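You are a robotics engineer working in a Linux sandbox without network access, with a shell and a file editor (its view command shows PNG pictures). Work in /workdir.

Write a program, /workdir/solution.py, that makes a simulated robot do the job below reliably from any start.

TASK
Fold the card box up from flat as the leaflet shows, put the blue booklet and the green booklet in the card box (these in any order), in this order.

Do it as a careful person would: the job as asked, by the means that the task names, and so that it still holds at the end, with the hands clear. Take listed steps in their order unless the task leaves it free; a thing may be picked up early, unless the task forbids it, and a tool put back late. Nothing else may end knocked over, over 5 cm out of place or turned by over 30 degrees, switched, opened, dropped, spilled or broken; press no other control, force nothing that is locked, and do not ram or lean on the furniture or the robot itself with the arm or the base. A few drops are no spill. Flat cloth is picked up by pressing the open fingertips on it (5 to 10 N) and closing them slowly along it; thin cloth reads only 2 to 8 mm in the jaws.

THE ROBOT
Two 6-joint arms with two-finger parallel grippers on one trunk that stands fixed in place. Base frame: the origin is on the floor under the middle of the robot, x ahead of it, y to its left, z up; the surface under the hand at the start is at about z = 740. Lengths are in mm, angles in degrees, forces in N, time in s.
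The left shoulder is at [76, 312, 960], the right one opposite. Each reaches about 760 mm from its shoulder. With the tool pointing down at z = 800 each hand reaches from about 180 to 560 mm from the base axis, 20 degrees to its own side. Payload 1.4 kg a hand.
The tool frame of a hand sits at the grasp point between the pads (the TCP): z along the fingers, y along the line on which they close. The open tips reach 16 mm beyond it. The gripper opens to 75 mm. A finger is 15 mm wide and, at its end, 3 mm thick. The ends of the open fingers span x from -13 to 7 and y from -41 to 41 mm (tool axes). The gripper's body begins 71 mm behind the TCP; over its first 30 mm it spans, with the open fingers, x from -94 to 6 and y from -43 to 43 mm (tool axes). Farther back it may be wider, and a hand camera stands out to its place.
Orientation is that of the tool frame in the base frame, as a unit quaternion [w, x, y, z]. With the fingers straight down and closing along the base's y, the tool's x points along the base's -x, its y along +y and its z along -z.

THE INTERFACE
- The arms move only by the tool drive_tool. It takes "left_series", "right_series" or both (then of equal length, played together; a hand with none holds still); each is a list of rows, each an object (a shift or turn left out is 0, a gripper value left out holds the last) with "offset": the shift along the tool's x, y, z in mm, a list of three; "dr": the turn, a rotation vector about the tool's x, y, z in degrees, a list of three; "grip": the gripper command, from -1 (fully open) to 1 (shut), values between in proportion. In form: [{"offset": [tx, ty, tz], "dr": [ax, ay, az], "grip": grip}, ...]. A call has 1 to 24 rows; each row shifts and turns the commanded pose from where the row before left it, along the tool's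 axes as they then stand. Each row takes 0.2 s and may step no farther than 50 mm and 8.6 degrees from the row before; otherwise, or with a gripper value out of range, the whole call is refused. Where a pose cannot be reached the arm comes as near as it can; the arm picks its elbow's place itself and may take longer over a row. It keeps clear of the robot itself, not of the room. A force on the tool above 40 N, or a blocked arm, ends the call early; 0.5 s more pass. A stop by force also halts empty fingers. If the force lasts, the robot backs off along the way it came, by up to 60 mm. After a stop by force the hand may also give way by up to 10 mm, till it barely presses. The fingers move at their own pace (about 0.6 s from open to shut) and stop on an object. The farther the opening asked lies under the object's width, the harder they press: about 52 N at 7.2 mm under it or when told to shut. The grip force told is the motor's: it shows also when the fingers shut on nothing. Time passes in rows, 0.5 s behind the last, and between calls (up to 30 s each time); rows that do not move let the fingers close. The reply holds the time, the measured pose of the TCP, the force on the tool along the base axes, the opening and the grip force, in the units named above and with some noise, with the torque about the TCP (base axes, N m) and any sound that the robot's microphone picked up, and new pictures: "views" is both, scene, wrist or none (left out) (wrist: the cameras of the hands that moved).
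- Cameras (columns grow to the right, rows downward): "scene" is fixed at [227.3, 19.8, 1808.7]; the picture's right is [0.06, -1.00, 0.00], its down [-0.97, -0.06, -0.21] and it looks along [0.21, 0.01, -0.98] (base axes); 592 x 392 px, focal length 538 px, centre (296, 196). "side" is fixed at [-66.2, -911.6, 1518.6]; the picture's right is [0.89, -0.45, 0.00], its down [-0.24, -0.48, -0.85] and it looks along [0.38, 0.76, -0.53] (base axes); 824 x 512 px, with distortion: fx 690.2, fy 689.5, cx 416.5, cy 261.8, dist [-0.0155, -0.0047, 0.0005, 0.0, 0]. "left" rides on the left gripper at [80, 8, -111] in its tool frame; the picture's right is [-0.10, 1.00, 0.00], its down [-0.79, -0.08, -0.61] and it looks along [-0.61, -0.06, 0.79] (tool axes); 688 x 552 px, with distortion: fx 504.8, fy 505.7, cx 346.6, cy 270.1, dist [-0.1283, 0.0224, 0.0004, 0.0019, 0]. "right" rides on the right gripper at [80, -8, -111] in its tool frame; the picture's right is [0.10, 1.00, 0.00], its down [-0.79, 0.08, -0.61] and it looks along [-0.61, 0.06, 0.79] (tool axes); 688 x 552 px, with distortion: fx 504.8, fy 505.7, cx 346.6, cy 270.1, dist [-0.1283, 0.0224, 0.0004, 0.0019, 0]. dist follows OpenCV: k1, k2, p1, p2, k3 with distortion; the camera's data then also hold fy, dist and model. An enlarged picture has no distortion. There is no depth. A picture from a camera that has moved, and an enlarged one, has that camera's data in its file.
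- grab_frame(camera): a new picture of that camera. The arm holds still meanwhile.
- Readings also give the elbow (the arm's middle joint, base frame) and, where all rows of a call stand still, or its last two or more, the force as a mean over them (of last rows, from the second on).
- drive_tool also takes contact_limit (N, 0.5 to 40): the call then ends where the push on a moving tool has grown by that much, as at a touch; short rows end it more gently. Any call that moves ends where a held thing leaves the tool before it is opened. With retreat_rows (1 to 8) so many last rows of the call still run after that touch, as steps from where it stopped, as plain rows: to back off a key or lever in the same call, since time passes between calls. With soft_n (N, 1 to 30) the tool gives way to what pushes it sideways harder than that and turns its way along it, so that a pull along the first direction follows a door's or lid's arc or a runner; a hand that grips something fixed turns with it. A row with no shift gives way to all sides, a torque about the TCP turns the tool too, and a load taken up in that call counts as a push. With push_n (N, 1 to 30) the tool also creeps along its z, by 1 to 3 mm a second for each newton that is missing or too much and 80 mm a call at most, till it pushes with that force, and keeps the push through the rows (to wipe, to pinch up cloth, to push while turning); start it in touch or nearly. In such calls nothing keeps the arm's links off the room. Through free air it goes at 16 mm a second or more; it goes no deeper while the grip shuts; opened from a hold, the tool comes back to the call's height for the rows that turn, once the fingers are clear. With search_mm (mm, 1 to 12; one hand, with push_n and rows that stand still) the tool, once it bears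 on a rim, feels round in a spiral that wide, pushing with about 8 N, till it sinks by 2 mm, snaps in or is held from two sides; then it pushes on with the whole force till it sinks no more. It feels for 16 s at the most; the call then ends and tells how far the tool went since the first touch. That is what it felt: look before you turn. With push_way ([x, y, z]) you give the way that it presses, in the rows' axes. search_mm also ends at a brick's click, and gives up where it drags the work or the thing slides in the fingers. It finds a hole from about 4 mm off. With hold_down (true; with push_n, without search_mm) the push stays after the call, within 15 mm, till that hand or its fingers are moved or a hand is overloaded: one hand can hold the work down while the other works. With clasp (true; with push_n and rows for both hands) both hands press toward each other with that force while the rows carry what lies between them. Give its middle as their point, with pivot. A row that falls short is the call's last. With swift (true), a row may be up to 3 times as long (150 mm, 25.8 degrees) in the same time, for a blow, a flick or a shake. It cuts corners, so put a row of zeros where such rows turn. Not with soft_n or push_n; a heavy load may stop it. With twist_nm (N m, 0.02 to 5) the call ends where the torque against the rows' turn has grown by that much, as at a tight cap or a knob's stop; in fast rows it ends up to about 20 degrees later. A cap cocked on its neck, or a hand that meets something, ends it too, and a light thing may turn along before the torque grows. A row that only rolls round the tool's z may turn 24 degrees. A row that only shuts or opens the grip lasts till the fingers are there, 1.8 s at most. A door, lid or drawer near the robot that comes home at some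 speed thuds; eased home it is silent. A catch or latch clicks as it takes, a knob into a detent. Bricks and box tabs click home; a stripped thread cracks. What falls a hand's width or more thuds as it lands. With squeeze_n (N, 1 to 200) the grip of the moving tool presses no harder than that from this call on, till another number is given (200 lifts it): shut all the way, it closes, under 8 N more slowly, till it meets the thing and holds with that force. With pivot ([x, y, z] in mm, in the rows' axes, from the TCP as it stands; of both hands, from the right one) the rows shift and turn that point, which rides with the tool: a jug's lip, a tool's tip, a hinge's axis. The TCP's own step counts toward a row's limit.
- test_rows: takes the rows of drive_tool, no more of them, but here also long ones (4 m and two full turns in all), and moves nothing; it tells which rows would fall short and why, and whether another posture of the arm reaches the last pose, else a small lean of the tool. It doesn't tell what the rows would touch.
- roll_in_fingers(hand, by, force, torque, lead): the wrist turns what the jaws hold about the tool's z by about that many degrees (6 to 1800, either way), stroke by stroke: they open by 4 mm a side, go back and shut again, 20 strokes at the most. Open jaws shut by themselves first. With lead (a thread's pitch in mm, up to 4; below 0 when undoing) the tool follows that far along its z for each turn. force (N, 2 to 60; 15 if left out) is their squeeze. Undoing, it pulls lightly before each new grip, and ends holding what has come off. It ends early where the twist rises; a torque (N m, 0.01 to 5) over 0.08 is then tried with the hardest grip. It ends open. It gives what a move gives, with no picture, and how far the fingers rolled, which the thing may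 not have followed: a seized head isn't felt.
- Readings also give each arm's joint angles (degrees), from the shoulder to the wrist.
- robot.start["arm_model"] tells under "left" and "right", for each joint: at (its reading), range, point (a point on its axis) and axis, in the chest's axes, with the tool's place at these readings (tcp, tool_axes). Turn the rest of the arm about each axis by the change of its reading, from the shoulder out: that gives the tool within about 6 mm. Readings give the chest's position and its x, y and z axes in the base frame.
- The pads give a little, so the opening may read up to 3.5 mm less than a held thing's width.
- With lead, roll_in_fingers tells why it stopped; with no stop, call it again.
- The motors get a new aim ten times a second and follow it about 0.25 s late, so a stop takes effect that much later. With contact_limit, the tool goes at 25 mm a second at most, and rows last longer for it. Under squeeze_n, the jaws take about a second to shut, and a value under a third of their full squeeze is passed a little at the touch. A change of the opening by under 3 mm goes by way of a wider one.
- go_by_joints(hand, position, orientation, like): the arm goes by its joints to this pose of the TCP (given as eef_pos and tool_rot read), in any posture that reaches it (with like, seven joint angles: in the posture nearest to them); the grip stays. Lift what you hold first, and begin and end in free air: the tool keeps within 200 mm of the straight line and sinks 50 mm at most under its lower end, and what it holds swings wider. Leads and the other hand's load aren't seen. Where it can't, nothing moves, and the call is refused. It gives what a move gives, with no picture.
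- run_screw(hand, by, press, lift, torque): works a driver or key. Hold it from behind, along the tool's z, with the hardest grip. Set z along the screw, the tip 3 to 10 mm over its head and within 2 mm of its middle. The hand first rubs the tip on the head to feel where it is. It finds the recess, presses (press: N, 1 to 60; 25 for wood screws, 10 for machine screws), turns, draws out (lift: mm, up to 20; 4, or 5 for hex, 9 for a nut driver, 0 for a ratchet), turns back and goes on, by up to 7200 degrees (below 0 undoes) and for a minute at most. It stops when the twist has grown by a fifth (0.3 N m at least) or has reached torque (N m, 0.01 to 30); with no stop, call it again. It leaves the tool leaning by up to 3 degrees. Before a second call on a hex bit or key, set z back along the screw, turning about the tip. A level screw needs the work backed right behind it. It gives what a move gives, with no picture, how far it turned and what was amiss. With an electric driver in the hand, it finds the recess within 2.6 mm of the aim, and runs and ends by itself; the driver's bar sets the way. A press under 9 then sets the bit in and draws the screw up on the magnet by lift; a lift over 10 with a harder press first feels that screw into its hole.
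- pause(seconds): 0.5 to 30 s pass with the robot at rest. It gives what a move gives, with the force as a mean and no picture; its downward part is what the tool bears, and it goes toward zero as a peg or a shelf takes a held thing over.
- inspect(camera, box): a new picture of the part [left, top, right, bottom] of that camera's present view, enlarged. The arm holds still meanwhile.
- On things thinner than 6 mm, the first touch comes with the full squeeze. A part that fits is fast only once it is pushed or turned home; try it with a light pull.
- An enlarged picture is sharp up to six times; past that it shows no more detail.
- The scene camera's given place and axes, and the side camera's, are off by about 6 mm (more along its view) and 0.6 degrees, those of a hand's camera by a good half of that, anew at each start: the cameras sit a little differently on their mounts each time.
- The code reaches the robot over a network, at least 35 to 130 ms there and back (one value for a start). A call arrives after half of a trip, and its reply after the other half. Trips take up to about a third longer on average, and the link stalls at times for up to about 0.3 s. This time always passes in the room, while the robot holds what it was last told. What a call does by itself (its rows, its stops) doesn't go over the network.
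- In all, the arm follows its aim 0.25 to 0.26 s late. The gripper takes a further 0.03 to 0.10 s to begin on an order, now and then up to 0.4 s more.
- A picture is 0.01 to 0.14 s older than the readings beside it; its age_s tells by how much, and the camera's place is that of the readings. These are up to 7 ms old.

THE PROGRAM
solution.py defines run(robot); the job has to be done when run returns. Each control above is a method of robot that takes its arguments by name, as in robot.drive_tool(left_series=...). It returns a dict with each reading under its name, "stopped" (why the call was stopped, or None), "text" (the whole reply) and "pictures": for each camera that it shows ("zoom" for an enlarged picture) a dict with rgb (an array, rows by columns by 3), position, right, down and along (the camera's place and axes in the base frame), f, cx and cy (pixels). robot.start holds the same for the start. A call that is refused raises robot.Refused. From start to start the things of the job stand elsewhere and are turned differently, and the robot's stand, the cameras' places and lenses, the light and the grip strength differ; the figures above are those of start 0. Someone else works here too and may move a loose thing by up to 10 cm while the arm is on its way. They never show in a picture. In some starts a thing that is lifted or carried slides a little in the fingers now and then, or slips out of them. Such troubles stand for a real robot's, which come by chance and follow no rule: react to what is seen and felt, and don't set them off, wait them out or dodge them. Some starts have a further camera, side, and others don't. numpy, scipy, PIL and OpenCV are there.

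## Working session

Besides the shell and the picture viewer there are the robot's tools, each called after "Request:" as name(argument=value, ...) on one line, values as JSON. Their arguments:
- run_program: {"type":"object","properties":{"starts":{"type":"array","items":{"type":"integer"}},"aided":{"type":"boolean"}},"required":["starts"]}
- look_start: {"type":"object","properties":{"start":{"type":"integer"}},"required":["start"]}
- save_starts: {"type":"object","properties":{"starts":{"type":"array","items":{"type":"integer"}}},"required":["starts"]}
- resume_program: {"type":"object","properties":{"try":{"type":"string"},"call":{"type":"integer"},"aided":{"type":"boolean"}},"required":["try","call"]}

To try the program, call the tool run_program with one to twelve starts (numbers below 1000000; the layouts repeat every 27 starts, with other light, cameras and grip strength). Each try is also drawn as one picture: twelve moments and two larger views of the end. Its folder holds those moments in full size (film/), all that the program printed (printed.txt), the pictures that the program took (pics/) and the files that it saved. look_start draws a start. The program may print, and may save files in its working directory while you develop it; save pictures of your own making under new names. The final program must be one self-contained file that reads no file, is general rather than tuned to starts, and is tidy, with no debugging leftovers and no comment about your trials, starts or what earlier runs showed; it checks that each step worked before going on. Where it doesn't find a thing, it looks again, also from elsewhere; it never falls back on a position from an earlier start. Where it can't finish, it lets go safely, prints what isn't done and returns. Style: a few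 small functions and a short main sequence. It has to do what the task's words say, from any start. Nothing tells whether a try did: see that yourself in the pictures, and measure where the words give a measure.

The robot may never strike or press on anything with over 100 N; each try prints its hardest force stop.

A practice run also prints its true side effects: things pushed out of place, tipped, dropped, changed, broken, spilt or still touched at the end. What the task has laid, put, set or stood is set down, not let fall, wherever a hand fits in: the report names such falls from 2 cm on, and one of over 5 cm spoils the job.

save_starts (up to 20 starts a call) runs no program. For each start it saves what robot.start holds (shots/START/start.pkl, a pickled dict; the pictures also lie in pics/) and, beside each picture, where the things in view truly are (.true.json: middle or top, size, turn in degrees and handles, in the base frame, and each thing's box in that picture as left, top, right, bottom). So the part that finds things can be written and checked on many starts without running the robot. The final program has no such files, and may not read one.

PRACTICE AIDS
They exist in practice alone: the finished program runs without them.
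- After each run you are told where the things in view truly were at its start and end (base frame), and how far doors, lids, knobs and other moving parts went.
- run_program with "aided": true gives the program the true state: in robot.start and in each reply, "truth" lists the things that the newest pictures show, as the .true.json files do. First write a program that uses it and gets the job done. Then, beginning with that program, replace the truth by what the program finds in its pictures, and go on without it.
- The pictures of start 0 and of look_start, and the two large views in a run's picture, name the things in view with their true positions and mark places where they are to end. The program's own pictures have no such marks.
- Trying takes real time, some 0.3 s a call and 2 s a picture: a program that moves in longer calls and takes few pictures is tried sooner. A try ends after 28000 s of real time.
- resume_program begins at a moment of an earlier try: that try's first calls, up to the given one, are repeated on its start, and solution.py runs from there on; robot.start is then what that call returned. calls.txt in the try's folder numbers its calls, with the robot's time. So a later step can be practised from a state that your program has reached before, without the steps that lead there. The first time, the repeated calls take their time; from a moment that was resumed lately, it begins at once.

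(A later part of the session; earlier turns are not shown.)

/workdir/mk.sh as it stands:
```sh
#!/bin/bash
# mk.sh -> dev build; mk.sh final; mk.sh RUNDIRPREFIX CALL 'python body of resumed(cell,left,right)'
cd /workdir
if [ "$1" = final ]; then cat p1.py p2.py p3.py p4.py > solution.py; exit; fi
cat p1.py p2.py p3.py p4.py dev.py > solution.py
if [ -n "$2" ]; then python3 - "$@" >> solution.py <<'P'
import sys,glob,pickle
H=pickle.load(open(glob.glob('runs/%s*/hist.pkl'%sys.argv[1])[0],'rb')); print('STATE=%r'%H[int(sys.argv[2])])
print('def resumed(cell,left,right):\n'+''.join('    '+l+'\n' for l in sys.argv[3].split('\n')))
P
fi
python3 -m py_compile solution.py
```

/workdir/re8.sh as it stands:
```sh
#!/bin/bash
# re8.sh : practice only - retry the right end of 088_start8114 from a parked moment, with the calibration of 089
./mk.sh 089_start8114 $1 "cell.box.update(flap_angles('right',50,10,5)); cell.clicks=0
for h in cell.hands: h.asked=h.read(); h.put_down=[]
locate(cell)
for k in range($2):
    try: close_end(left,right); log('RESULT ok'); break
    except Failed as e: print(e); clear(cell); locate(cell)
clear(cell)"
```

```bash
cd /workdir && cat p1.py p3.py dev.py; ls runs/090_start8114 runs/091_start8114 runs/092_start8114; for r in 090 091 092; do echo == $r; cat runs/${r}_start8114/printed.txt | tail -5; done
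```

```text
"""Fold the card tray up from flat, then lay the blue and the green booklet in it.

Lengths are in mm, angles in degrees, forces in N. Places on the box are given in its own frame:
the origin lies on the work board under the middle of the base, x points to the back wall and y to
the left end. Moves are written for the left hand; for the right one they are mirrored in y.
"""
import re
from collections import namedtuple
from contextlib import suppress

import cv2
import numpy as np
from scipy.ndimage import map_coordinates
from scipy.optimize import least_squares
from scipy.spatial.transform import Rotation

SIDE = {'left': 1, 'right': -1}
WALL = {'front': -1, 'back': 1}
BOARD_Z = 752.0                      # top of the work board
BOARD_END = 140.0                    # its far edge, from the x at which the blank lay at first ('home')
MID = 1.4                            # half the card's thickness
WALL_X, WALL_HEIGHT = 61.5, 48.2     # hinge and height of the long walls
EAR_Y, END_Y = 90.0, 93.2            # hinges of the ears and of the end walls
TABS = 2                             # of each end flap; each clicks as it goes into its slot
BOOKLET = np.array([86, 56, 22])     # length, width and height as it lies
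PAGES = np.array([82, 17, 56])       # the same for its pages, when it stands on edge
TIP = np.array([5.0, 0.0, 16.0])     # end of the shut fingers, in tool axes


class Failed(Exception):
    """A step did not work."""


def turn(*vector):
    """The rotation matrix of a rotation vector."""
    return cv2.Rodrigues(np.radians(np.array(vector, float)))[0]


def rotvec(matrix):
    return np.degrees(cv2.Rodrigues(matrix)[0].ravel())


def cos_sin(angle):
    return np.cos(np.radians(angle)), np.sin(np.radians(angle))


def read_pose(reply, hand):
    w, x, y, z = reply[hand + '_tool_rot']
    return np.array(reply[hand + '_eef_pos']), Rotation.from_quat([x, y, z, w]).as_matrix()


class Arm:
    """Kinematics of one arm, with the errors of its readings and the give of its joints."""

    STIFFNESS = np.array([80, 80, 80, 10, 10, 10.0])  # N m / rad
    MOST_GIVE = 11.5                                  # a joint that lags much more counts as blocked
    ERROR_SPREAD = np.array([2, 2, 2, 3, 3, 3, 12, 12, 0.3, 3, 3, 7, 0.4, 0.4, 0.4])

    def __init__(self, start, hand):
        model, chest = start['arm_model'][hand], np.array(start['chest position'])
        used = [i for i, axis in enumerate(model['axis']) if any(axis)]
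        self.axes = [np.array(model['axis'][i]) / np.linalg.norm(model['axis'][i]) for i in used]
        self.points = np.array(model['point'])[used] + chest
        self.at = np.array(model['at'])[used]
        self.limits = np.array(model['range'])[used].T + [[1.5], [-1.5]]
        self.limits[0, 2] = 35  # the elbow stays bent
        self.tcp = np.array(model['tcp']) + chest
        self.tool = Rotation.from_matrix(np.array(model['tool_axes']).T).as_matrix()
        self.error = np.zeros(15)  # joint offsets, shift of the base, shift and turn of the camera

    def forward(self, joints, tip=(0, 0, 0)):
        """Place of a point of the tool, the tool's axes and that point's Jacobian."""
        rot, shift, axes, points = np.eye(3), np.zeros(3), [], []
        for axis, point, angle in zip(self.axes, self.points, joints - self.at):
            axes.append(rot @ axis)
            points.append(rot @ point + shift)
            step = turn(*axis * angle)
            shift, rot = rot @ (point - step @ point) + shift, rot @ step
        place = rot @ (self.tcp + self.tool @ tip) + shift
        return place, rot @ self.tool, np.c_[np.cross(axes, place - points) / 1e3, axes].T

    def inverse(self, place, rot, tip=(0, 0, 0), slack=0):
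        """Joints for a pose. At a joint's limit (moved by slack) the place counts, not the turn."""
        joints, weight = np.array([25, 40, 95, 40, 80, 0.0]), np.array([1, 1, 1, 0.04, 0.04, 0.04])
        low, high = self.limits + slack
        for _ in range(40):
            now, axes, jacobian = self.forward(joints, tip)
            miss = np.r_[(place - now) / 1e3, np.radians(rotvec(rot @ axes.T))] * weight
            free = np.ones(6)
            for _ in range(2):
                a = jacobian * weight[:, None] * free
                step = np.degrees(np.linalg.solve(a.T @ a + 1e-5 * np.eye(6), a.T @ miss))
                free = free * ~((joints <= low) & (step < 0) | (joints >= high) & (step > 0))
            if abs(step).max() < 0.005:
                break
            joints = np.clip(joints + step / max(1, abs(step).max() / 20), low, high)
        return joints

    def joints_of(self, pose):
        return self.inverse(*pose, slack=np.array([[-18], [10]]))

    def true_pose(self, joints, error=None):
        error = self.error if error is None else error
        place, rot, _ = self.forward(joints + error[:6])
        return place + error[6:9], rot

    def command(self, place, rot, tip, force):
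        """The pose to ask for, so that the tip truly comes to the place and pushes with the force."""
        offset = self.error[:6]
        for _ in range(2):
            joints = self.inverse(place - self.error[6:9], rot, tip, offset)
            give = np.degrees(self.forward(joints, tip)[2][:3].T @ force / self.STIFFNESS)
            offset = self.error[:6] - give / max(1, abs(give).max() / self.MOST_GIVE)
        return self.forward(np.clip(joints - offset, *self.limits))[:2]



# ------------------------------------------------------------------------------------------ moving

# Where a point of the tool (tip) is to be, how the tool is turned, and with what force it pushes.
Aim = namedtuple('Aim', 'place rot tip force opening', defaults=(TIP, (0, 0, 0), None))
DOWN = np.diag([-1.0, 1.0, -1.0])


def across(back=0, inward=35):
    """Fingers down and closing across the box. Their tips lead backwards and inwards by these angles."""
    return turn(0, -back, 0) @ turn(-inward, 0, 0) @ turn(0, 0, -90) @ DOWN


def along(inward=0, yaw=0):
    """Fingers down and closing along the box."""
    return turn(-inward, 0, 0) @ turn(0, 0, yaw) @ DOWN


class Cell:
    """The robot's controls, its last readings and what is known of the box."""

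    def __init__(self, robot):
        self.robot, self.reply, self.clicks = robot, robot.start, 0
        self.box = {'x': 420, 'y': 0, 'yaw': 0}
        self.laid = set()  # colours of the booklets that have been put in
        self.hands = Hand(self, 'left'), Hand(self, 'right')

    def call(self, control, **arguments):
        try:
            reply = getattr(self.robot, control)(**arguments)
        except self.robot.Refused as refusal:
            for hand in self.hands:
                hand.asked = hand.read()
            raise Failed(f'{control} was refused: {refusal}')
        self.reply = {**self.reply, **reply}
        self.clicks += reply['text'].count('click')
        for hand in self.hands:
            if reply['stopped'] or f'{hand.name} hand out of reach' in reply['text']:
                hand.asked = hand.read()
        return reply

    def pause(self, seconds):
        self.call('pause', seconds=seconds)

    def scene(self):
        return View(self.call('grab_frame', camera='scene')['pictures']['scene'])

    def move(self, ways, step=15):
        """Take each hand through its aims. A stop because the jaws lost touch does not end the way."""
        for _ in range(8):
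            plans = {hand: hand.plan(aims, step) for hand, aims in ways.items()}
            done = self.play(plans)
            if done is None:
                return
            ways = {hand: ways[hand][plan[min(done, len(plan) - 1)][2]:] for hand, plan in plans.items()}
        raise Failed('the move keeps stopping')

    def play(self, plans):
        """Drive the planned rows. Gives the number of the row where the jaws lost touch, if they did."""
        length = max(len(plan) for plan in plans.values())
        for first in range(0, length, 24):
            count, series = min(24, length - first), {}
            for hand, plan in plans.items():
                rows = [row for row, _, _ in plan[first:first + count]]
                series[hand.name + '_series'] = rows + [{'offset': [0, 0, 0]}] * (count - len(rows))
                hand.asked = plan[:first + count][-1][1]
            reply = self.call('drive_tool', **series)
            trouble = reply['stopped'] or re.search(r'out of reach.*|$', reply['text']).group()
            if 'left the tool' in trouble:
                return first + int(re.search(r'row (\d+)', trouble).group(1)) - 1
            if trouble:
                raise Failed(trouble)
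        return None


class Hand:
    """One arm with its gripper. It keeps track of the pose last asked for, from which rows count."""

    def __init__(self, cell, name):
        self.cell, self.name, self.arm = cell, name, Arm(cell.robot.start, name)
        self.mirror = np.diag([1, SIDE[name], 1])
        self.asked = self.read()
        self.put_down = []  # the aims by which it sets down what it holds

    def read(self):
        return read_pose(self.cell.reply, self.name)

    def opening(self):
        return self.cell.reply[self.name + '_opening']

    def local(self, point):
        """A point of the room in the box's frame, as this hand has it."""
        origin, axes = box_frame(self.cell.box)
        return self.mirror @ axes.T @ (point - origin)

    def pose(self, tip=TIP):
        """Where the tip truly is and how the tool is turned, in the box's frame."""
        place, rot = self.arm.true_pose(self.arm.joints_of(self.read()))
        rot = rot @ self.mirror
        return self.local(place + rot @ tip), self.mirror @ box_frame(self.cell.box)[1].T @ rot

    def where(self, tip=TIP):
        return self.pose(tip)[0]

    def command(self, aim):
        origin, axes = box_frame(self.cell.box)
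        axes = axes @ self.mirror
        return self.arm.command(origin + axes @ aim.place, axes @ aim.rot @ self.mirror,
                                self.mirror @ aim.tip, axes @ aim.force)

    def plan(self, aims, step):
        """The rows that lead through the aims, each with the pose that it asks for and its aim's number."""
        (place, rot), plan = self.asked, []
        for number, aim in enumerate(aims):
            goal, axes = self.command(aim)
            shift, twist = goal - place, rotvec(rot.T @ axes)
            count = int(max(1, np.ceil(np.linalg.norm(shift) / step), np.ceil(np.linalg.norm(twist) / 8)))
            for _ in range(count):
                row = {'offset': (rot.T @ shift / count).tolist(), 'dr': (twist / count).tolist()}
                if aim.opening is not None:
                    row['grip'] = 1 - aim.opening / 37.5
                place, rot = place + shift / count, rot @ turn(*twist / count)
                plan.append((row, (place, rot), number))
        return plan

    def move(self, *aims, step=15):
        self.cell.move({self: aims}, step)

    def jump(self, aim):
        """Go to an aim in free air by the joints, which also sets the asked pose anew."""
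        place, rot = self.command(aim)
        x, y, z, w = Rotation.from_matrix(rot).as_quat().tolist()
        self.asked = place, rot
        reply = self.cell.call('go_by_joints', hand=self.name, position=place.tolist(), orientation=[w, x, y, z],
                               like=self.cell.reply[self.name + '_joint angles'])
        if reply['stopped']:
            raise Failed(reply['stopped'])

    def jaws(self, *openings, squeeze=200):
        rows = [{'grip': 1 - opening / 37.5} for opening in openings]
        self.cell.call('drive_tool', squeeze_n=squeeze, **{self.name + '_series': rows})

    def view(self):
        self.cell.pause(0.5)  # a picture is older than its readings, so the arm has to be at rest
        picture = self.cell.call('grab_frame', camera=self.name)['pictures'][self.name]
        return View(picture, self.arm, self.read())



# ================= dev wrapper
import sys, pickle, time, builtins
np.set_printoptions(linewidth=200,formatter={'float':lambda x:'%g'%(round(x,1)+0)})
_f=open('log.txt','w'); TR={}; N=[0]; HIST={}; OFF=[None]; SEEN={}; VIEWS=[]; PICS=[0]; ASKED={}
def log(*a): _f.write(' '.join(map(str,a))+'\n'); _f.flush()
def print(*a): log('PRINT',*a); builtins.print(*a)
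def _who():
    f=sys._getframe(2)
    while f.f_code.co_name in ('call','play','move','jaws','jump','view','pause','scene','_call','_move','_wrap','see','<lambda>'): f=f.f_back
    return '%s:%d'%(f.f_code.co_name[:9],f.f_lineno-f.f_code.co_firstlineno)
def _ang():
    o=[''.join(w[0] for w in n.split()[2:])+'%d'%t['now'] for n,t in TR.items() if 'now' in t and abs(t['now'])>1.5 and abs(t['now']-SEEN.get(n,0))>1.5]
    SEEN.update({n:t['now'] for n,t in TR.items() if 'now' in t and abs(t['now']-SEEN.get(n,0))>1.5})
    return ' '.join(o)
def _err(cell):
    b=TR.get('card box')
    if not b or OFF[0] is None: return ''
    c0,y0,m0,my0=OFF[0]; p=turn(0,0,my0-y0)@(np.array(b['centre'])-c0)+m0
    return 'box%s'%np.array([p[0]-cell.box['x'],p[1]-cell.box['y'],b['yaw']+90-y0+my0-cell.box['yaw']]).round(1)+(' t%d'%b['tilt'] if b['tilt']>1 else '')
_c=Cell.call
def _call(s,control,**k):
    st={a:b for a,b in s.__dict__.items() if a not in('robot','hands','reply')}
    HIST[N[0]]=pickle.dumps((N[0],st,[{a:[tuple(x) for x in b] if a=='put_down' else ASKED.get(h.name,b) if a=='asked' else b for a,b in h.__dict__.items() if a not in('cell','arm')} for h in s.hands],[h.arm.__dict__ for h in s.hands],OFF[0]))
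    r=_c(s,control,**k); N[0]+=1; PICS[0]+=control=='grab_frame'
    ASKED.update({h.name:h.asked for h in s.hands})
    for t in r.get('truth',[]): TR[t['name']]=t
    for l in r['text'].split('\n'):
        if not re.match(r'taken|stops so far|time_s|(left|right)_|chest|stopped: None|\w+ joints allow|.*times; it has|truth|head pan',l) and l.strip(): log('   NOTE',N[0],l[:150])
    if r['stopped']: log('   STOP',N[0],r['stopped'][:70])
    return r
Cell.call=_call
def _line(h,aim=None):
    o=[N[0],_who(),h.name[0]]
    if aim is not None:
        w=h.where(aim.tip); o+=[w.round(),'e',(w-aim.place).round()]
    log(*o,'op%.1f'%h.opening(),_ang(),_err(h.cell))
_m=Cell.move
def _move(s,ways,step=15):
    _m(s,ways,step)
    for h,a in ways.items(): _line(h,a[-1])
Cell.move=_move
_j=Hand.jump
def _wrap(h,aim): _j(h,aim); _line(h,aim)
Hand.jump=_wrap
_w=Hand.jaws
def _wrap(h,*a,**k): _w(h,*a,**k); _line(h)
Hand.jaws=_wrap
_fb=fit_box; FITS=[]
def fit_box(view,box,spread,reach):
    b,n=_fb(view,box,spread,reach); FITS.append((n,b,view,spread)); return b,n
def _fitlog():
    if not FITS: return
    n,b,view,spread=max(FITS,key=lambda f:f[0]); full=lambda k:'card box '+k+('' if 'ear' in k else ' wall' if k.split()[-1]!='top' else '')
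    tr=lambda k: TR.get(full('back' if k=='tilt' else k).replace(' top',' wall top'),{}).get('now',np.nan)
    log(N[0],'FIT n',[f[0] for f in FITS],' '.join('%s %.1f/%.1f'%(k,b.get(k,0),tr(k)) for k in spread if k not in('x','y','yaw','z')),np.array([b['x'],b['y'],b['yaw']]),_err(type('o',(),{'box':b})))
    VIEWS.append((N[0],PICS[0],view.place,view.axes,dict(b),{k:t.get('now') for k,t in TR.items() if 'now' in t})); FITS.clear()
_see=see
def see(*a):
    try: return _see(*a)
    finally: _fitlog()
_fa=fit_arm
def fit_arm(arm,views,box,touches=()):
    e=arm.error; n=_fa(arm,views,box,touches)
    if touches: p,R=arm.true_pose(touches[0],e); q,Q=arm.true_pose(touches[0]); log('ARM',n,arm.error,'touch %.1f>%.1f'%((p+R@TIP)[2]-754.8,(q+Q@TIP)[2]-754.8))
    return n
_mh=measure_hinge
def measure_hinge(view,box,hinge,angles):
    a=_mh(view,box,hinge,angles); log(N[0],'HINGE',hinge,a,'/',TR.get('card box '+hinge,{}).get('now')); return a
_fn=locate
def locate(cell):
    try: d=_fn(cell)
    finally: _fitlog()
    t=TR.get('card box'); b=cell.box
    if t and OFF[0] is None: OFF[0]=(np.array(t['centre']),t['yaw']+90,np.array([b['x'],b['y'],753]),b['yaw']); log('TRUE',np.array(t['centre']))
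    return d
_fc=find_cover
def find_cover(view,colour,near,within):
    f=_fc(view,colour,near,within); t=TR.get(colour+' booklet')
    if f and t and OFF[0]:
        c0,y0,m0,my0=OFF[0]; p=turn(0,0,my0-y0)@(np.array(t['centre'])-c0)+m0; log(N[0],'COVER',colour,f[0],'err',(p-f[0])[:2],round((t['yaw']-f[1]+90)%180-90),'z',t['centre'][2],'tilt',t['tilt'])
    else: log(N[0],'COVER',colour,f)
    VIEWS.append((N[0],PICS[0],view.place,view.axes,(colour,near,within),t))
    return f
def _final():
    o=[''.join(w[0] for w in n.split()[2:])+'%d'%t['now'] for n,t in TR.items() if 'now' in t and not 76<t['now']<102]
    b=TR.get('card box')
    return ' '.join(o)+' '+' '.join(str(np.array(TR[c+' booklet']['centre'])-b['centre']) for c in ('blue','green') if c+' booklet' in TR)
def restore(robot,state):
    n,st,hs,arms,OFF[0]=pickle.loads(state); N[0]=n; c=Cell.__new__(Cell); c.__dict__.update(st); c.robot=robot; c.reply=robot.start; H=[]
    for d,a in zip(hs,arms):
        h=Hand.__new__(Hand); h.__dict__.update(d); h.cell=c; h.put_down=[Aim(*x) for x in h.put_down]; h.arm=Arm.__new__(Arm); h.arm.__dict__.update(a); H.append(h)
    c.hands=tuple(H); return c
_run=run; STATE=None
def run(robot):
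    for t in robot.start.get('truth',[]): TR[t['name']]=t
    try:
        if STATE:
            c=restore(robot,STATE)
            try: resumed(c,*c.hands)
            except Failed as e: print('Not done:',e)
        else: _run(robot)
    finally: pickle.dump(VIEWS,open('views.pkl','wb')); pickle.dump(HIST,open('hist.pkl','wb')); log('END',N[0],_final())
runs/090_start8114:
calls.txt
film
film.png
pics
printed.txt
solution.py

runs/091_start8114:
calls.txt
film
film.png
pics
printed.txt
solution.py

runs/092_start8114:
calls.txt
film
film.png
pics
printed.txt
solution.py
== 090
card box right wall top [401.0, -79.0, 803.0] 70.3 None
card box right inner wall [401.0, -74.0, 780.0] 106.2 None
card box right back ear [436.0, -78.0, 777.0] 89.5 None
card box right outer wall [401.0, -82.0, 778.0] 89.5 None
card box right front ear [366.0, -80.0, 777.0] 89.5 None
== 091
[] [373.1, -80.5, 771.8] [-0.001, -0.024, 1.0, 0.001] 8.8 [1.5, -0.5, 2.3] [330.8, 41.6, 794.3] [0.232, 0.68, 0.667, -0.198] 2.2 [-0.6, -0.3, 0.2] 32.7
== 092
[] [378.3, -75.5, 770.3] [-0.015, -0.024, 0.998, -0.051] 11.7 [-0.1, -6.9, 10.7] [333.2, 43.7, 794.3] [0.233, 0.675, 0.672, -0.195] 2.2 [-0.2, 1.3, 1.5] 35.4
```

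```bash
cd /workdir && sed -n 195,270p runs/088_start8114/calls.txt | cut -c1-170; cat runs/088_start8114/printed.txt
```

```text
195 313.6 s drive_tool
196 314.9 s drive_tool
197 315.9 s drive_tool
198 318.1 s drive_tool
199 320.1 s drive_tool
200 321.2 s go_by_joints
201 322.2 s drive_tool
202 323.6 s drive_tool
203 325.0 s drive_tool
204 326.4 s drive_tool
205 327.4 s drive_tool
206 329.4 s drive_tool
207 330.3 s go_by_joints
208 331.2 s drive_tool
209 332.6 s drive_tool
210 334.0 s drive_tool
211 335.5 s drive_tool
212 336.5 s drive_tool
213 338.5 s drive_tool
214 339.9 s drive_tool
215 341.4 s drive_tool
216 342.7 s go_by_joints
217 343.5 s drive_tool
218 345.1 s drive_tool
219 346.8 s drive_tool
220 348.4 s go_by_joints
221 348.4 s grab_frame
222 350.9 s go_by_joints
223 352.1 s drive_tool
224 353.2 s pause
225 353.2 s grab_frame
226 356.8 s drive_tool
227 358.5 s drive_tool
228 359.3 s drive_tool
229 360.3 s drive_tool
230 361.8 s go_by_joints
231 362.8 s drive_tool
232 363.8 s pause
233 363.9 s grab_frame
234 365.9 s go_by_joints
235 368.1 s drive_tool
236 369.9 s drive_tool
237 371.3 s drive_tool
238 373.5 s drive_tool
239 374.5 s drive_tool
240 376.3 s drive_tool
241 377.6 s drive_tool
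242 379.0 s drive_tool
243 379.8 s drive_tool
244 380.8 s drive_tool
245 381.8 s drive_tool
246 382.8 s drive_tool
247 383.8 s drive_tool
248 384.9 s drive_tool
249 386.1 s drive_tool
250 388.7 s pause
251 390.9 s drive_tool
252 392.3 s drive_tool
253 393.1 s drive_tool
254 395.9 s drive_tool
255 397.2 s drive_tool
256 399.2 s drive_tool
257 400.8 s go_by_joints
258 402.0 s drive_tool
259 403.4 s drive_tool
260 405.2 s drive_tool
261 406.7 s go_by_joints
262 406.7 s grab_frame
263 409.2 s go_by_joints
264 410.8 s drive_tool
265 411.9 s pause
266 412.0 s grab_frame
267 415.5 s drive_tool
268 417.1 s drive_tool
269 417.9 s drive_tool
270 418.9 s drive_tool
Trying to close the right end: its tabs have not clicked
Trying to close the right end: the end wall is not in the jaws
Trying to close the right end: the end wall is not in the jaws
Trying to close the right end: the end wall is not in the jaws
Trying to close the right end: the end wall is not in the jaws
Trying to close the right end: the end wall is not in the jaws
Not done: close the right end, put the blue booklet in, put the green booklet in
```

```bash
cd /workdir && ./re8.sh 201 2 && tail -12 solution.py | cut -c1-150
```

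```text
        else: _run(robot)
    finally: pickle.dump(VIEWS,open('views.pkl','wb')); pickle.dump(HIST,open('hist.pkl','wb')); log('END',N[0],_final())
STATE=b'\x80\x04\x95\x04\r\x00\x00\x00\x00\x00\x00(K\xc9}\x94(\x8c\x06clicks\x94K\x00\x8c\x03box\x94}\x94(\x8c\x04home\x94\x8c\x16numpy._core.multiarr
def resumed(cell,left,right):
    cell.box.update(flap_angles('right',50,10,5)); cell.clicks=0
    for h in cell.hands: h.asked=h.read(); h.put_down=[]
    locate(cell)
    for k in range(2):
        try: close_end(left,right); log('RESULT ok'); break
        except Failed as e: print(e); clear(cell); locate(cell)
    clear(cell)
```

Request:
resume_program(try="088_start8114", call=220, aided=true)

```text
start 8114: the program ran to its end; ended at 465 s after 83 calls; force stops 0; side effects: none; picture: runs/093_start8114/film.png
truly, at the start (base frame, mm): card box middle [417.0, 10.0, 753.0], turned -91.0 degrees; blue booklet middle [483.0, 354.0, 762.0], turned 148.0 degrees; card box inside top [421.0, 10.0, 755.0], turned -91.0 degrees; green booklet middle [421.0, -287.0, 763.0], turned -85.0 degrees; card box left front ear middle [335.0, 128.0, 753.0], turned to 0.0 degrees (shut 90.0, open 0.0); card box left outer wall middle [419.0, 128.0, 753.0], turned to 0.0 degrees (shut 90.0, open 0.0); card box front wall middle [332.0, 12.0, 753.0], turned to -0.0 degrees (shut 90.0, open 0.0); card box left wall top middle [419.0, 155.0, 753.0], turned to 0.0 degrees (shut 90.0, open 0.0); card box left inner wall middle [420.0, 182.0, 753.0], turned to 0.0 degrees (shut 90.0, open 0.0); blue work board middle [407.0, 10.0, 746.0], turned -91.0 degrees; card box right front ear middle [331.0, -105.0, 753.0], turned to 0.0 degrees (shut 90.0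, open 0.0); card box left back ear middle [503.0, 126.0, 753.0], turned to 0.0 degrees (shut 90.0, open 0.0); card box back wall middle [503.0, 9.0, 753.0], turned to -0.0 degrees (shut 90.0, open 0.0); card box right outer wall middle [416.0, -107.0, 753.0], turned to 0.0 degrees (shut 90.0, open 0.0); card box right wall top middle [415.0, -135.0, 753.0], turned to 0.0 degrees (shut 90.0, open 0.0); card box right inner wall middle [415.0, -161.0, 753.0], turned to 0.0 degrees (shut 90.0, open 0.0)
truly, at the end (base frame, mm): card box middle [401.0, 9.0, 753.0], turned -89.0 degrees; blue booklet middle [484.0, 357.0, 762.0], turned 148.0 degrees; card box inside top [405.0, 10.0, 755.0], turned -89.0 degrees; green booklet middle [421.0, -286.0, 763.0], turned -85.0 degrees; blue paste cloth middle [582.0, -620.0, 767.0], its own corners [[643.0, -620.0, 755.0], [602.0, -696.0, 746.0], [651.0, -654.0, 746.0], [542.0, -529.0, 741.0]], 20% lying open; card box left wall top middle [399.0, 100.0, 802.0], turned to 79.8 degrees (shut 90.0, open 0.0); card box left front ear middle [362.0, 99.0, 779.0], turned to 89.5 degrees (shut 90.0, open 0.0); card box left outer wall middle [399.0, 103.0, 778.0], turned to 89.5 degrees (shut 90.0, open 0.0); card box left inner wall middle [399.0, 96.0, 779.0], turned to 99.2 degrees (shut 90.0, open 0.0); card box right wall top middle [404.0, -112.0, 795.0], turned to 53.5 degrees (shut 90.0, open 0.0)
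truly, parts that move: card box left front ear turns from 90 (shut) to 0 (open) degrees: 0 at the start, 0 to 89.5 on the way, 89.5 at the end; card box left outer wall turns from 90 (shut) to 0 (open) degrees: 0 at the start, 0 to 89.5 on the way, 89.5 at the end; card box front wall turns from 90 (shut) to 0 (open) degrees: -0 at the start, -0 to 89.9 on the way, 83.9 at the end; card box left wall top turns from 90 (shut) to 0 (open) degrees: 0 at the start, 0 to 79.8 on the way, 79.8 at the end; card box left inner wall turns from 90 (shut) to 0 (open) degrees: 0 at the start, 0 to 99.3 on the way, 99.2 at the end; card box right front ear turns from 90 (shut) to 0 (open) degrees: 0 at the start, 0 to 89.5 on the way, 87.6 at the end; card box left back ear turns from 90 (shut) to 0 (open) degrees: 0 at the start, 0 to 89.5 on the way, 89.5 at the end; card box back wall turns from 90 (shut) to 0 (open) degrees: -0 at the start, -0 to 89 on the way, 88.9 at the end
the end wall is not in the jaws
the end wall is not in the jaws
```

```bash
cd /workdir && cat runs/093_start8114/log.txt | cut -c1-190; ls runs/093_start8114/pics
```

```text
202 FIT n [266, 265]  [389.6 28.6 1.3] box[-0.7 0 -0.1]
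203 look:6 l [0 164 131] e [0 -1 1] op30.2 lwt79 low89 liw99 lbe89 fw88 bw88 rwt70 riw105 rbe89 row89 box[-0.1 0 -0.1]
204 look:7 l op74.7  box[-0.1 0 -0.1]
206 FIT n [103, 64, 103] front 89.6/88.8 [389.3 28 1.6] box[-0.4 0.6 -0.4]
207 take_wall:7 l [-59 34 24] e [2 2 1] op40.2 rfe89 box[-0.4 0.6 -0.4]
208 take_wall:8 l op2.0  box[2.6 -0.4 0.6]
209 steady:5 l [-60 33 23] e [2 1 0] op2.0  box[1.6 0.6 0.6]
210 steady:5 l [-60 33 21] e [2 0 -1] op2.0  box[1.6 0.6 0.6]
211 look:6 r [1 164 131] e [1 -1 1] op27.8  box[1.6 0.6 0.6]
212 look:7 r op74.9  box[1.6 0.6 0.6]
214 FIT n [94, 84, 94, 92] right outer 50.0/89.4 right top 10.0/70.3 [391.5 24.8 1.9] box[-0.6 3.9 0.3]
215 sweep_fla:2 r [-25 169 121] e [0 -1 1] op74.9 lfe89 box[-0.6 3.9 0.3]
216 sweep_fla:3 r [-23 217 38] e [2 1 2] op0.2  box[-0.6 3.9 0.3]
217 sweep_fla:4 l [-72 39 77] e [-1 2 -4] op2.0  box[-7.6 6.8 0.3] t21
218 sweep_fla:6 r [-25 182 26] e [0 2 -2] op0.2 fw83 rwt54 riw63 row52 rfe85 box[-6.6 6.8 0.3] t17
219 sweep_fla:7 l [-65 39 22] e [-1 2 -1] op2.0  box[-2.6 4.8 0.3]
219 sweep_fla:7 r [-25 171 32] e [0 -2 3] op0.2  box[-2.6 4.8 0.3]
220 steady:5 l [-65 40 21] e [-2 1 -1] op2.0  box[-2.6 4.8 0.3]
221 sweep_fla:11 r [-27 130 75] e [-2 -5 3] op0.2  box[-2.6 1.8 0.3]
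222 sweep_fla:14 r [-26 132 75] e [-1 -3 3] op50.5  box[-2.6 1.8 0.3]
223 sweep_fla:15 r [-28 90 85] e [-3 -6 2] op50.5  box[-2.6 1.8 0.3]
224 steady:5 l [-64 36 21] e [-2 -1 0] op2.0 fw89 box[-2.6 1.8 0.3]
225 sweep_fla:19 r [-26 77 85] e [-1 -1 3] op50.5 rwt58 row54 box[-2.6 3.1 0.3]
226 sweep_fla:19 r [-24 73 79] e [1 8 8] op50.3 rwt86 riw31 row51 box[-1.6 3 0.3]
227 crease_fl:5 r [-26 85 51] e [-1 -11 18] op42.0 rwt79 riw48 row84 rfe89 box[-1.6 2.9 0.3]
228 crease_fl:5 r [-25 84 50] e [0 -12 17] op33.5 rwt69 riw52 row78 box[-1.6 2.9 0.3]
229 crease_fl:5 r [-24 84 49] e [1 -12 16] op26.9 rwt67 row75 box[-1.6 2.9 0.3]
230 crease_fl:5 r [-25 83 48] e [0 -13 18] op22.7 riw55 box[-1.6 2.9 0.3]
232 roll_flap:2 r [-18 68 40] e [7 -28 14] op38.0 rwt46 riw81 row78 box[-1.6 2.9 0.3]
233 roll_flap:4 r [-20 61 29] e [5 -22 3] op26.2 rwt75 riw89 row88 box[-1.6 0.9 0.3]
234 roll_flap:5 r [-20 62 29] e [5 -25 3] op26.1  box[-1.6 0.9 0.3]
235 seat_tabs:4 r op0.0  box[-1.6 0.9 0.3]
PRINT the end wall is not in the jaws
236 withdraw:8 r op27.4 riw87 box[-1.6 -3.1 -0.7]
237 withdraw:11 r [-28 73 107] e [-2 -2 -3] op27.9 rwt56 riw63 row52 box[-1.6 -3.1 -0.7]
238 park:4 r [-143 505 186] e [1 3 -2] op27.9  box[-1.6 -3.1 -0.7]
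239 withdraw:5 l [-59 33 24] e [3 -4 3] op2.0  box[1.4 0 0.3]
240 withdraw:8 l op30.1 fw83 box[1.4 0 0.3]
241 withdraw:11 l [-60 69 108] e [-1 0 -2] op30.1  box[1.4 0 0.3]
242 park:4 l [-111 457 186] e [0 0 -2] op30.1  box[1.4 0 0.3]
243 FIT n [321, 279]  [396.8 26.3 1.4] box[-3.9 0.3 0.8]
244 look:6 l [0 165 131] e [0 0 1] op30.1  box[-5 0.6 0.7]
245 look:7 l op74.3  box[-5 0.6 0.7]
247 FIT n [100, 25, 100] front 84.5/83.9 [393.7 27.1 1.7] box[-0.8 -0.5 0.5]
248 take_wall:7 l [-63 31 25] e [1 -1 3] op40.3  box[-0.8 -0.5 0.5]
249 take_wall:8 l op1.9  box[0.2 -1.5 0.5]
250 steady:5 l [-62 32 25] e [1 1 0] op1.9  box[0.2 -0.5 0.5]
251 steady:5 l [-61 33 24] e [1 1 -2] op1.9 fw87 box[0.2 -0.5 -0.5]
252 look:6 r [1 164 131] e [1 -1 1] op27.9  box[0.2 -0.5 -0.5]
253 look:7 r op74.7  box[0.2 -0.5 -0.5]
255 FIT n [202, 98, 126, 102] right outer 53.8/52.1 right top 6.2/56.3 [393.4 23.8 1.3] box[0.4 2.8 -0.1]
256 sweep_fla:2 r [-25 171 120] e [0 1 0] op74.7  box[0.4 2.8 -0.1]
257 sweep_fla:3 r [-24 216 38] e [1 0 2] op0.0  box[0.4 2.8 -0.1]
258 sweep_fla:4 l [-71 38 78] e [-1 3 -2] op1.9 fw83 box[-6.6 6.8 0.9] t17
259 sweep_fla:6 r [-26 180 26] e [-1 0 -2] op0.0  box[-6.6 6.8 0.9] t17
260 sweep_fla:7 l [-66 36 24] e [-2 0 2] op1.9  box[-3.6 3.8 -0.1]
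260 sweep_fla:7 r [-25 170 32] e [0 -3 3] op0.0  box[-3.6 3.8 -0.1]
261 steady:5 l [-66 37 23] e [-2 1 -1] op1.9  box[-3.6 3.8 -0.1]
262 sweep_fla:11 r [-25 129 76] e [0 -6 4] op0.0  box[-3.6 2.5 -0.1]
263 sweep_fla:14 r [-25 129 78] e [0 -6 6] op49.9  box[-3.6 2.5 -0.1]
264 sweep_fla:15 r [-27 90 86] e [-2 -6 3] op49.9  box[-3.6 2.5 -0.1]
265 steady:5 l [-64 35 23] e [-2 -1 0] op1.9 fw89 box[-3.6 2.5 -0.1]
266 sweep_fla:19 r [-27 75 85] e [-2 -3 3] op49.9 rwt59 row54 box[-3.6 3.1 -0.1]
267 sweep_fla:19 r [-25 70 82] e [0 5 11] op49.8 rwt80 riw37 rbe92 box[-3.6 3.1 -0.1]
268 crease_fl:5 r [-23 85 50] e [2 -11 17] op41.0 rwt66 riw53 row63 box[-3.6 3 -0.1]
269 crease_fl:5 r [-23 83 49] e [2 -13 16] op33.7 riw55 row62 box[-2.6 3 -0.1]
270 crease_fl:5 r [-23 83 48] e [2 -13 15] op25.9 rwt63 riw57 box[-2.6 3 -0.1]
271 crease_fl:5 r [-22 83 47] e [3 -13 17] op23.0  box[-2.6 3 -0.1]
273 roll_flap:2 r [-21 80 48] e [4 -16 22] op38.3 rwt60 riw59 rbe94 box[-2.6 3 -0.1]
274 roll_flap:4 r [-21 68 63] e [4 -15 37] op25.9 rwt55 riw65 rbe97 row65 box[-2.6 3 -0.1]
275 roll_flap:5 r [-21 68 63] e [4 -19 37] op25.9  box[-2.6 3 -0.1]
276 seat_tabs:4 r op0.4 rwt53 riw67 rbe107 row67 box[-2.6 3 -0.1]
PRINT the end wall is not in the jaws
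277 withdraw:8 r op28.7 rbe104 box[-2.6 3 -0.1]
278 withdraw:11 r [-29 78 106] e [-1 -1 -4] op28.8 riw63 rbe88 row52 box[-2.6 3 -0.1]
279 park:4 r [-138 503 187] e [1 2 -1] op28.8  box[-2.6 3 -0.1]
280 withdraw:5 l [-61 35 26] e [1 -1 2] op1.9  box[-1.6 2 -0.1]
281 withdraw:8 l op30.1 fw83 box[-1.6 2 -0.1]
282 withdraw:11 l [-62 71 107] e [-1 2 -3] op30.1  box[-1.6 2 -0.1]
283 park:4 l [-119 458 185] e [-1 0 -3] op30.1  box[-1.6 2 -0.1]
284 FIT n [305, 306]  [397 27 1] box[-5.1 -0.3 0.2]
END 284 rwt53 riw63 row52 [83 348 9] [20 -295 10]
260_scene.json
260_scene.png
264_left.json
264_left.png
272_right.json
272_right.png
303_scene.json
303_scene.png
307_left.json
307_left.png
315_right.json
315_right.png
346_scene.json
346_scene.png
```

```bash
cd /workdir && python3 sh2.py 093_start8114 272_right 315_right && cat sh2.py | head -20; grep -n "sweep_fla\|crease_fl\|roll_flap" runs/089_start8114/log.txt | tail -22 | cut -c1-170; cat p2.py | sed -n 1,175p
```

```text
import sys
from PIL import Image, ImageDraw
def sheet(run, names, out):
    ims=[Image.open(f'runs/{run}/pics/{n}.png').convert('RGB') for n in names]
    W,H=500,400
    s=Image.new('RGB',(W*3,H*((len(ims)+2)//3)))
    for i,(im,n) in enumerate(zip(ims,names)):
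        im.thumbnail((W,H)); ImageDraw.Draw(im).text((4,4),n,fill='red'); s.paste(im,(i%3*W,i//3*H))
    s.save(out)
sheet(sys.argv[1], sys.argv[2:], 'view/a.png')
147:171 sweep_fla:3 r [-23 217 38] e [2 1 2] op0.0  box[-0.3 2.4 0.6]
148:172 sweep_fla:4 l [-72 41 77] e [-2 2 -4] op2.2 fw83 box[-7.3 5.4 0.6] t17
149:173 sweep_fla:6 r [-25 180 25] e [0 0 -3] op0.0  box[-7.3 5.4 0.6] t17
150:174 sweep_fla:7 l [-68 39 22] e [-4 0 -1] op2.2 row18 rwt7 riw6 box[-5.3 1.4 -0.4]
151:174 sweep_fla:7 r [-24 172 29] e [1 -1 0] op0.0  box[-5.3 1.4 -0.4]
153:176 sweep_fla:11 r [-24 135 71] e [1 0 -1] op0.0 row54 box[-5.3 0.3 -0.4]
154:177 sweep_fla:14 r [-25 133 74] e [0 -2 2] op49.6 row58 rwt5 riw4 box[-5.3 0.3 -0.4]
155:178 sweep_fla:15 r [-26 94 83] e [-1 -2 0] op49.6 row85 rbe89 box[-5.3 0.3 -0.4]
157:180 sweep_fla:19 r [-26 79 81] e [-1 1 -1] op49.6 row90 rwt13 riw10 box[-5.3 1 -0.4]
158:181 sweep_fla:19 r [-26 66 73] e [-1 1 2] op49.9 rwt35 riw13 box[-5.3 0.9 -0.4]
159:182 crease_fl:5 r [-25 93 36] e [0 -3 3] op42.0 rwt48 box[-5.3 0.8 -0.4]
160:183 crease_fl:5 r [-25 92 36] e [0 -4 3] op34.1 rwt54 riw11 box[-4.3 0.9 -0.4]
161:184 crease_fl:5 r [-25 92 33] e [0 -4 0] op27.8 rwt69 riw9 box[-4.3 0.7 -0.4]
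162:185 crease_fl:5 r [-25 94 26] e [0 -2 -4] op24.3 rwt99 riw11 box[-4.3 0.7 -0.4]
163:187 roll_flap:5 r [-27 93 28] e [-2 -3 2] op38.0 riw14 box[-4.3 0.7 -0.4]
164:188 roll_flap:7 r [-26 82 31] e [-1 -1 5] op24.3 riw56 box[-4.3 0.7 -0.4]
165:189 roll_flap:8 r [-24 82 30] e [1 -5 4] op25.8  box[-4.3 0.7 -0.4]
166:190 roll_flap:9 r op8.8 rwt74 riw105 box[-4.3 0.7 -0.4]
168:191 roll_flap:14 r [-25 88 28] e [0 -2 -1] op9.9 rwt79 riw101 box[-4.3 0.7 -0.4]
169:192 roll_flap:15 r [-31 89 14] e [0 0 2] op9.6  box[-4.3 1.7 -0.4]
170:193 roll_flap:16 r op21.8  box[-4.3 1.7 -0.4]
171:194 roll_flap:17 r [-27 89 97] e [-2 1 -3] op21.8  box[-4.3 1.7 -0.4]

# ---------------------------------------------------------------------------------- the box's shape

def panel_outlines():
    """The outline of each panel of the flat blank, with the hinges that carry it, outermost first."""
    def mirrored(half):
        return half + [(-x, y) for x, y in half[::-1]]

    panels = [(mirrored([(WALL_X, -END_Y), (WALL_X, END_Y)]), [])]
    for wall, sx in WALL.items():
        long_hinge = (wall, 0, sx * WALL_X)
        edge = sx * (WALL_X + WALL_HEIGHT)
        panels.append(([(sx * WALL_X, -EAR_Y), (edge, -EAR_Y), (edge, EAR_Y), (sx * WALL_X, EAR_Y)], [long_hinge]))
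        for end, sy in SIDE.items():
            ear = np.array([(63.5, 90), (107.2, 90), (105.5, 122), (92, 147), (69.3, 147), (63.5, 141)])
            panels.append((ear * [sx, sy], [(f'{end} {wall} ear', 1, sy * EAR_Y), long_hinge]))
    for end, sy in SIDE.items():
        hinges = []
        for name, half in (('outer', [(63, END_Y), (63, 141.2)]), ('top', [(59, 141.2), (59, 148.1)]),
                           ('inner', [(59, 148.1), (56, 194), (45, 194), (43, 197.3), (23, 197.3), (21, 194)])):
            hinges = [(f'{end} {name}', 1, sy * half[0][1])] + hinges
            panels.append((np.array(mirrored(half)) * [1, sy], hinges))
    return [(np.array(outline, float), hinges) for outline, hinges in panels]


PANELS = panel_outlines()


def bend(points, axis, at, angle):
    """Turn points upwards about the crease that lies at this coordinate of the flat blank."""
    c, s = cos_sin(angle * np.sign(at))
    along, up, out = points[:, axis] - at, points[:, 2] - MID, points.copy()
    out[:, axis], out[:, 2] = at + along * c - up * s, MID + along * s + up * c
    return out


def box_frame(box):
    return np.array([box['x'], box['y'], BOARD_Z + box.get('z', 0)]), turn(0, 0, box['yaw'])


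def folded(box, panel, points):
    """Where points of a flat panel are in the room. A box is a dict of its place and hinge angles."""
    for name, axis, at in PANELS[panel][1]:
        points = bend(points, axis, at, box.get(name, 0))
    if 'tilt' in box and ('back', 0, WALL_X) not in PANELS[panel][1]:  # all but the back wall is tipped up
        points = bend(points, 0, WALL_X, -box['tilt'])
    origin, axes = box_frame(box)
    return points @ axes.T + origin


def edge_samples(outline):
    """Points about 4 mm apart on both faces of a panel's edge, each followed by one a step further."""
    samples = []
    for a, b in zip(outline, np.roll(outline, -1, 0)):
        length = np.linalg.norm(b - a)
        for s in np.linspace(2, length - 2, int(length / 4.5)):
            samples += [[*(a + (b - a) * t / length), z] for z in (0, 2 * MID) for t in (s, s + 1)]
    return np.array(samples)


SAMPLES = [edge_samples(outline) for outline, _ in PANELS]


# ------------------------------------------------------------------------------------------ seeing

class View:
    """A picture with its camera. A hand's camera is placed by its arm's errors."""

    def __init__(self, picture, arm=None, pose=None):
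        self.picture, self.arm = picture, arm
        self.place = np.array(picture['position'], float)
        self.axes = np.array([picture['right'], picture['down'], picture['along']]).T
        if arm:
            self.joints = arm.joints_of(pose)
            self.mount = pose[1].T @ (self.place - pose[0]), pose[1].T @ self.axes
            self.set_error(arm.error)
        self.rgb = cv2.GaussianBlur(picture['rgb'].astype(np.float32), (0, 0), 1.0)
        self.light = self.rgb.sum(2) + 10
        self.warmth = self.rgb[..., 0] - self.rgb[..., 2]
        self.tint = self.warmth / self.light
        self.card = (self.tint > 0.08) & (self.light > 130)
        self.board = (self.tint < 0.03) & (self.light > 70)

    def set_error(self, error):
        place, rot = self.arm.true_pose(self.joints, error)
        self.axes = rot @ self.mount[1] @ turn(*error[12:])
        self.place = place + rot @ self.mount[0] + self.axes @ error[9:12]

    def project(self, points):
        p, q = self.picture, (points - self.place) @ self.axes
        x, y = np.moveaxis(q[..., :2] / np.maximum(q[..., 2:], 1), -1, 0)
        k1, k2, p1, p2, k3 = p.get('dist', np.zeros(5))
        r = np.minimum(x * x + y * y, 1.5)
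        gain = 1 + k1 * r + k2 * r ** 2 + k3 * r ** 3
        x, y = x * gain + 2 * p1 * x * y + p2 * (r + 2 * x * x), y * gain + p1 * (r + 2 * y * y) + 2 * p2 * x * y
        return np.stack([p['f'] * x + p['cx'], p.get('fy', p['f']) * y + p['cy']], -1)

    def on_level(self, pixels, z):
        """The points at this height that these pixels show."""
        p = self.picture
        lens = np.array([[p['f'], 0, p['cx']], [0, p.get('fy', p['f']), p['cy']], [0, 0, 1]])
        flat = cv2.undistortPoints(pixels.astype(float), lens, np.array(p.get('dist', np.zeros(5)), float))[:, 0]
        rays = np.c_[flat, np.ones(len(flat))] @ self.axes.T
        return self.place + rays * (z - self.place[2]) / np.minimum(rays[:, 2:], -1e-3)

    def pixels_per_mm(self, box):
        return self.picture['f'] / np.linalg.norm(self.place - box_frame(box)[0])


def sample(image, pixels, order=1):
    return map_coordinates(image.astype(np.float32), [pixels[..., 1], pixels[..., 0]], order=order)


def with_normals(pixels):
    """Projected edge samples, without their followers but with unit vectors across the edge."""
    normal = (pixels[1::2] - pixels[::2])[:, ::-1] * [1, -1]
    return pixels[::2], normal / (np.linalg.norm(normal, axis=1)[:, None] + 1e-9)


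class Silhouette:
    """The points of the box that lie on its outline in a view, and the edges that they match."""

    def __init__(self, view, box, margin=0):
        self.view = view
        mask = np.zeros([2 * (n + 2 * margin) for n in view.tint.shape], np.uint8)
        for i, (outline, _) in enumerate(PANELS):
            for z in (0, MID, 2 * MID):
                corners = np.c_[outline, np.full(len(outline), z)]
                ring = np.linspace(corners, np.roll(corners, -1, 0), 8, axis=1).reshape(-1, 3)
                pixels = np.clip(view.project(folded(box, i, ring)) + margin, -5000, 5000)
                cv2.fillPoly(mask, [np.round(pixels * 16).astype(np.int32)], 1, shift=3)
        mask = cv2.morphologyEx(mask, cv2.MORPH_CLOSE, np.ones((5, 5), np.uint8))
        self.panel = np.concatenate([np.full(len(flat) // 2, i) for i, flat in enumerate(SAMPLES)])
        self.flat = np.concatenate(SAMPLES)[::2]
        points = np.concatenate([folded(box, i, flat) for i, flat in enumerate(SAMPLES)])
        self.pixel, normal = with_normals(view.project(points))
        covered = [sample(mask, 2 * (self.pixel + margin + normal * d), 0) for d in (-2.5, -1, 1, 2.5)]
        outward = covered[0] + covered[1] - covered[2] - covered[3]
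        self.normal = normal * np.sign(outward)[:, None]
        behind = view.on_level(self.pixel[:, None], BOARD_Z)[:, 0]
        self.keep((abs(outward) == 2) & (behind < box.get('home', np.inf) + BOARD_END - 5))

    def keep(self, chosen):
        for name in ('panel', 'flat', 'pixel', 'normal'):
            setattr(self, name, getattr(self, name)[chosen])

    def points(self, box):
        points = np.zeros((len(self.flat), 3))
        for i in set(self.panel):
            points[self.panel == i] = folded(box, i, self.flat[self.panel == i])
        return points

    def match(self, reach):
        """Move each point to the sharpest step from card to board nearby; drop those without."""
        steps = np.arange(-reach - 3, reach + 3.1, 0.5)
        line = self.pixel[:, None] + self.normal[:, None] * steps[:, None]
        tint, warmth, light = (sample(image, line) for image in (self.view.tint, self.view.warmth, self.view.light))
        inner, outer = slice(0, -12), slice(12, None)
        good = (tint[:, inner] - tint[:, outer] > 0.11) & (tint[:, inner] > 0.06) & (tint[:, outer] < 0.05)
        good &= (light[:, inner] > 110) & (light[:, outer] > 50)
        slope = (warmth[:, 4:-8] - warmth[:, 8:-4]) * good
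        peak = np.clip(slope - 0.7 * slope.max(1, keepdims=True), 0, None)
        peak *= abs(np.arange(slope.shape[1]) - slope.argmax(1)[:, None]) <= 4
        self.pixel = self.pixel + self.normal * (peak @ steps[6:-6] / (peak.sum(1) + 1e-9))[:, None]
        self.keep(slope.max(1) > 3)
        return self

    def misses(self, box):
        return ((self.view.project(self.points(box)) - self.pixel) * self.normal).sum(1)


def slide_box(view, box, reach):
    """Slide the box over the board to where most of its outline lies between card and board."""
    scale = view.pixels_per_mm(box)
    outline = Silhouette(view, box, int(reach * scale))
```

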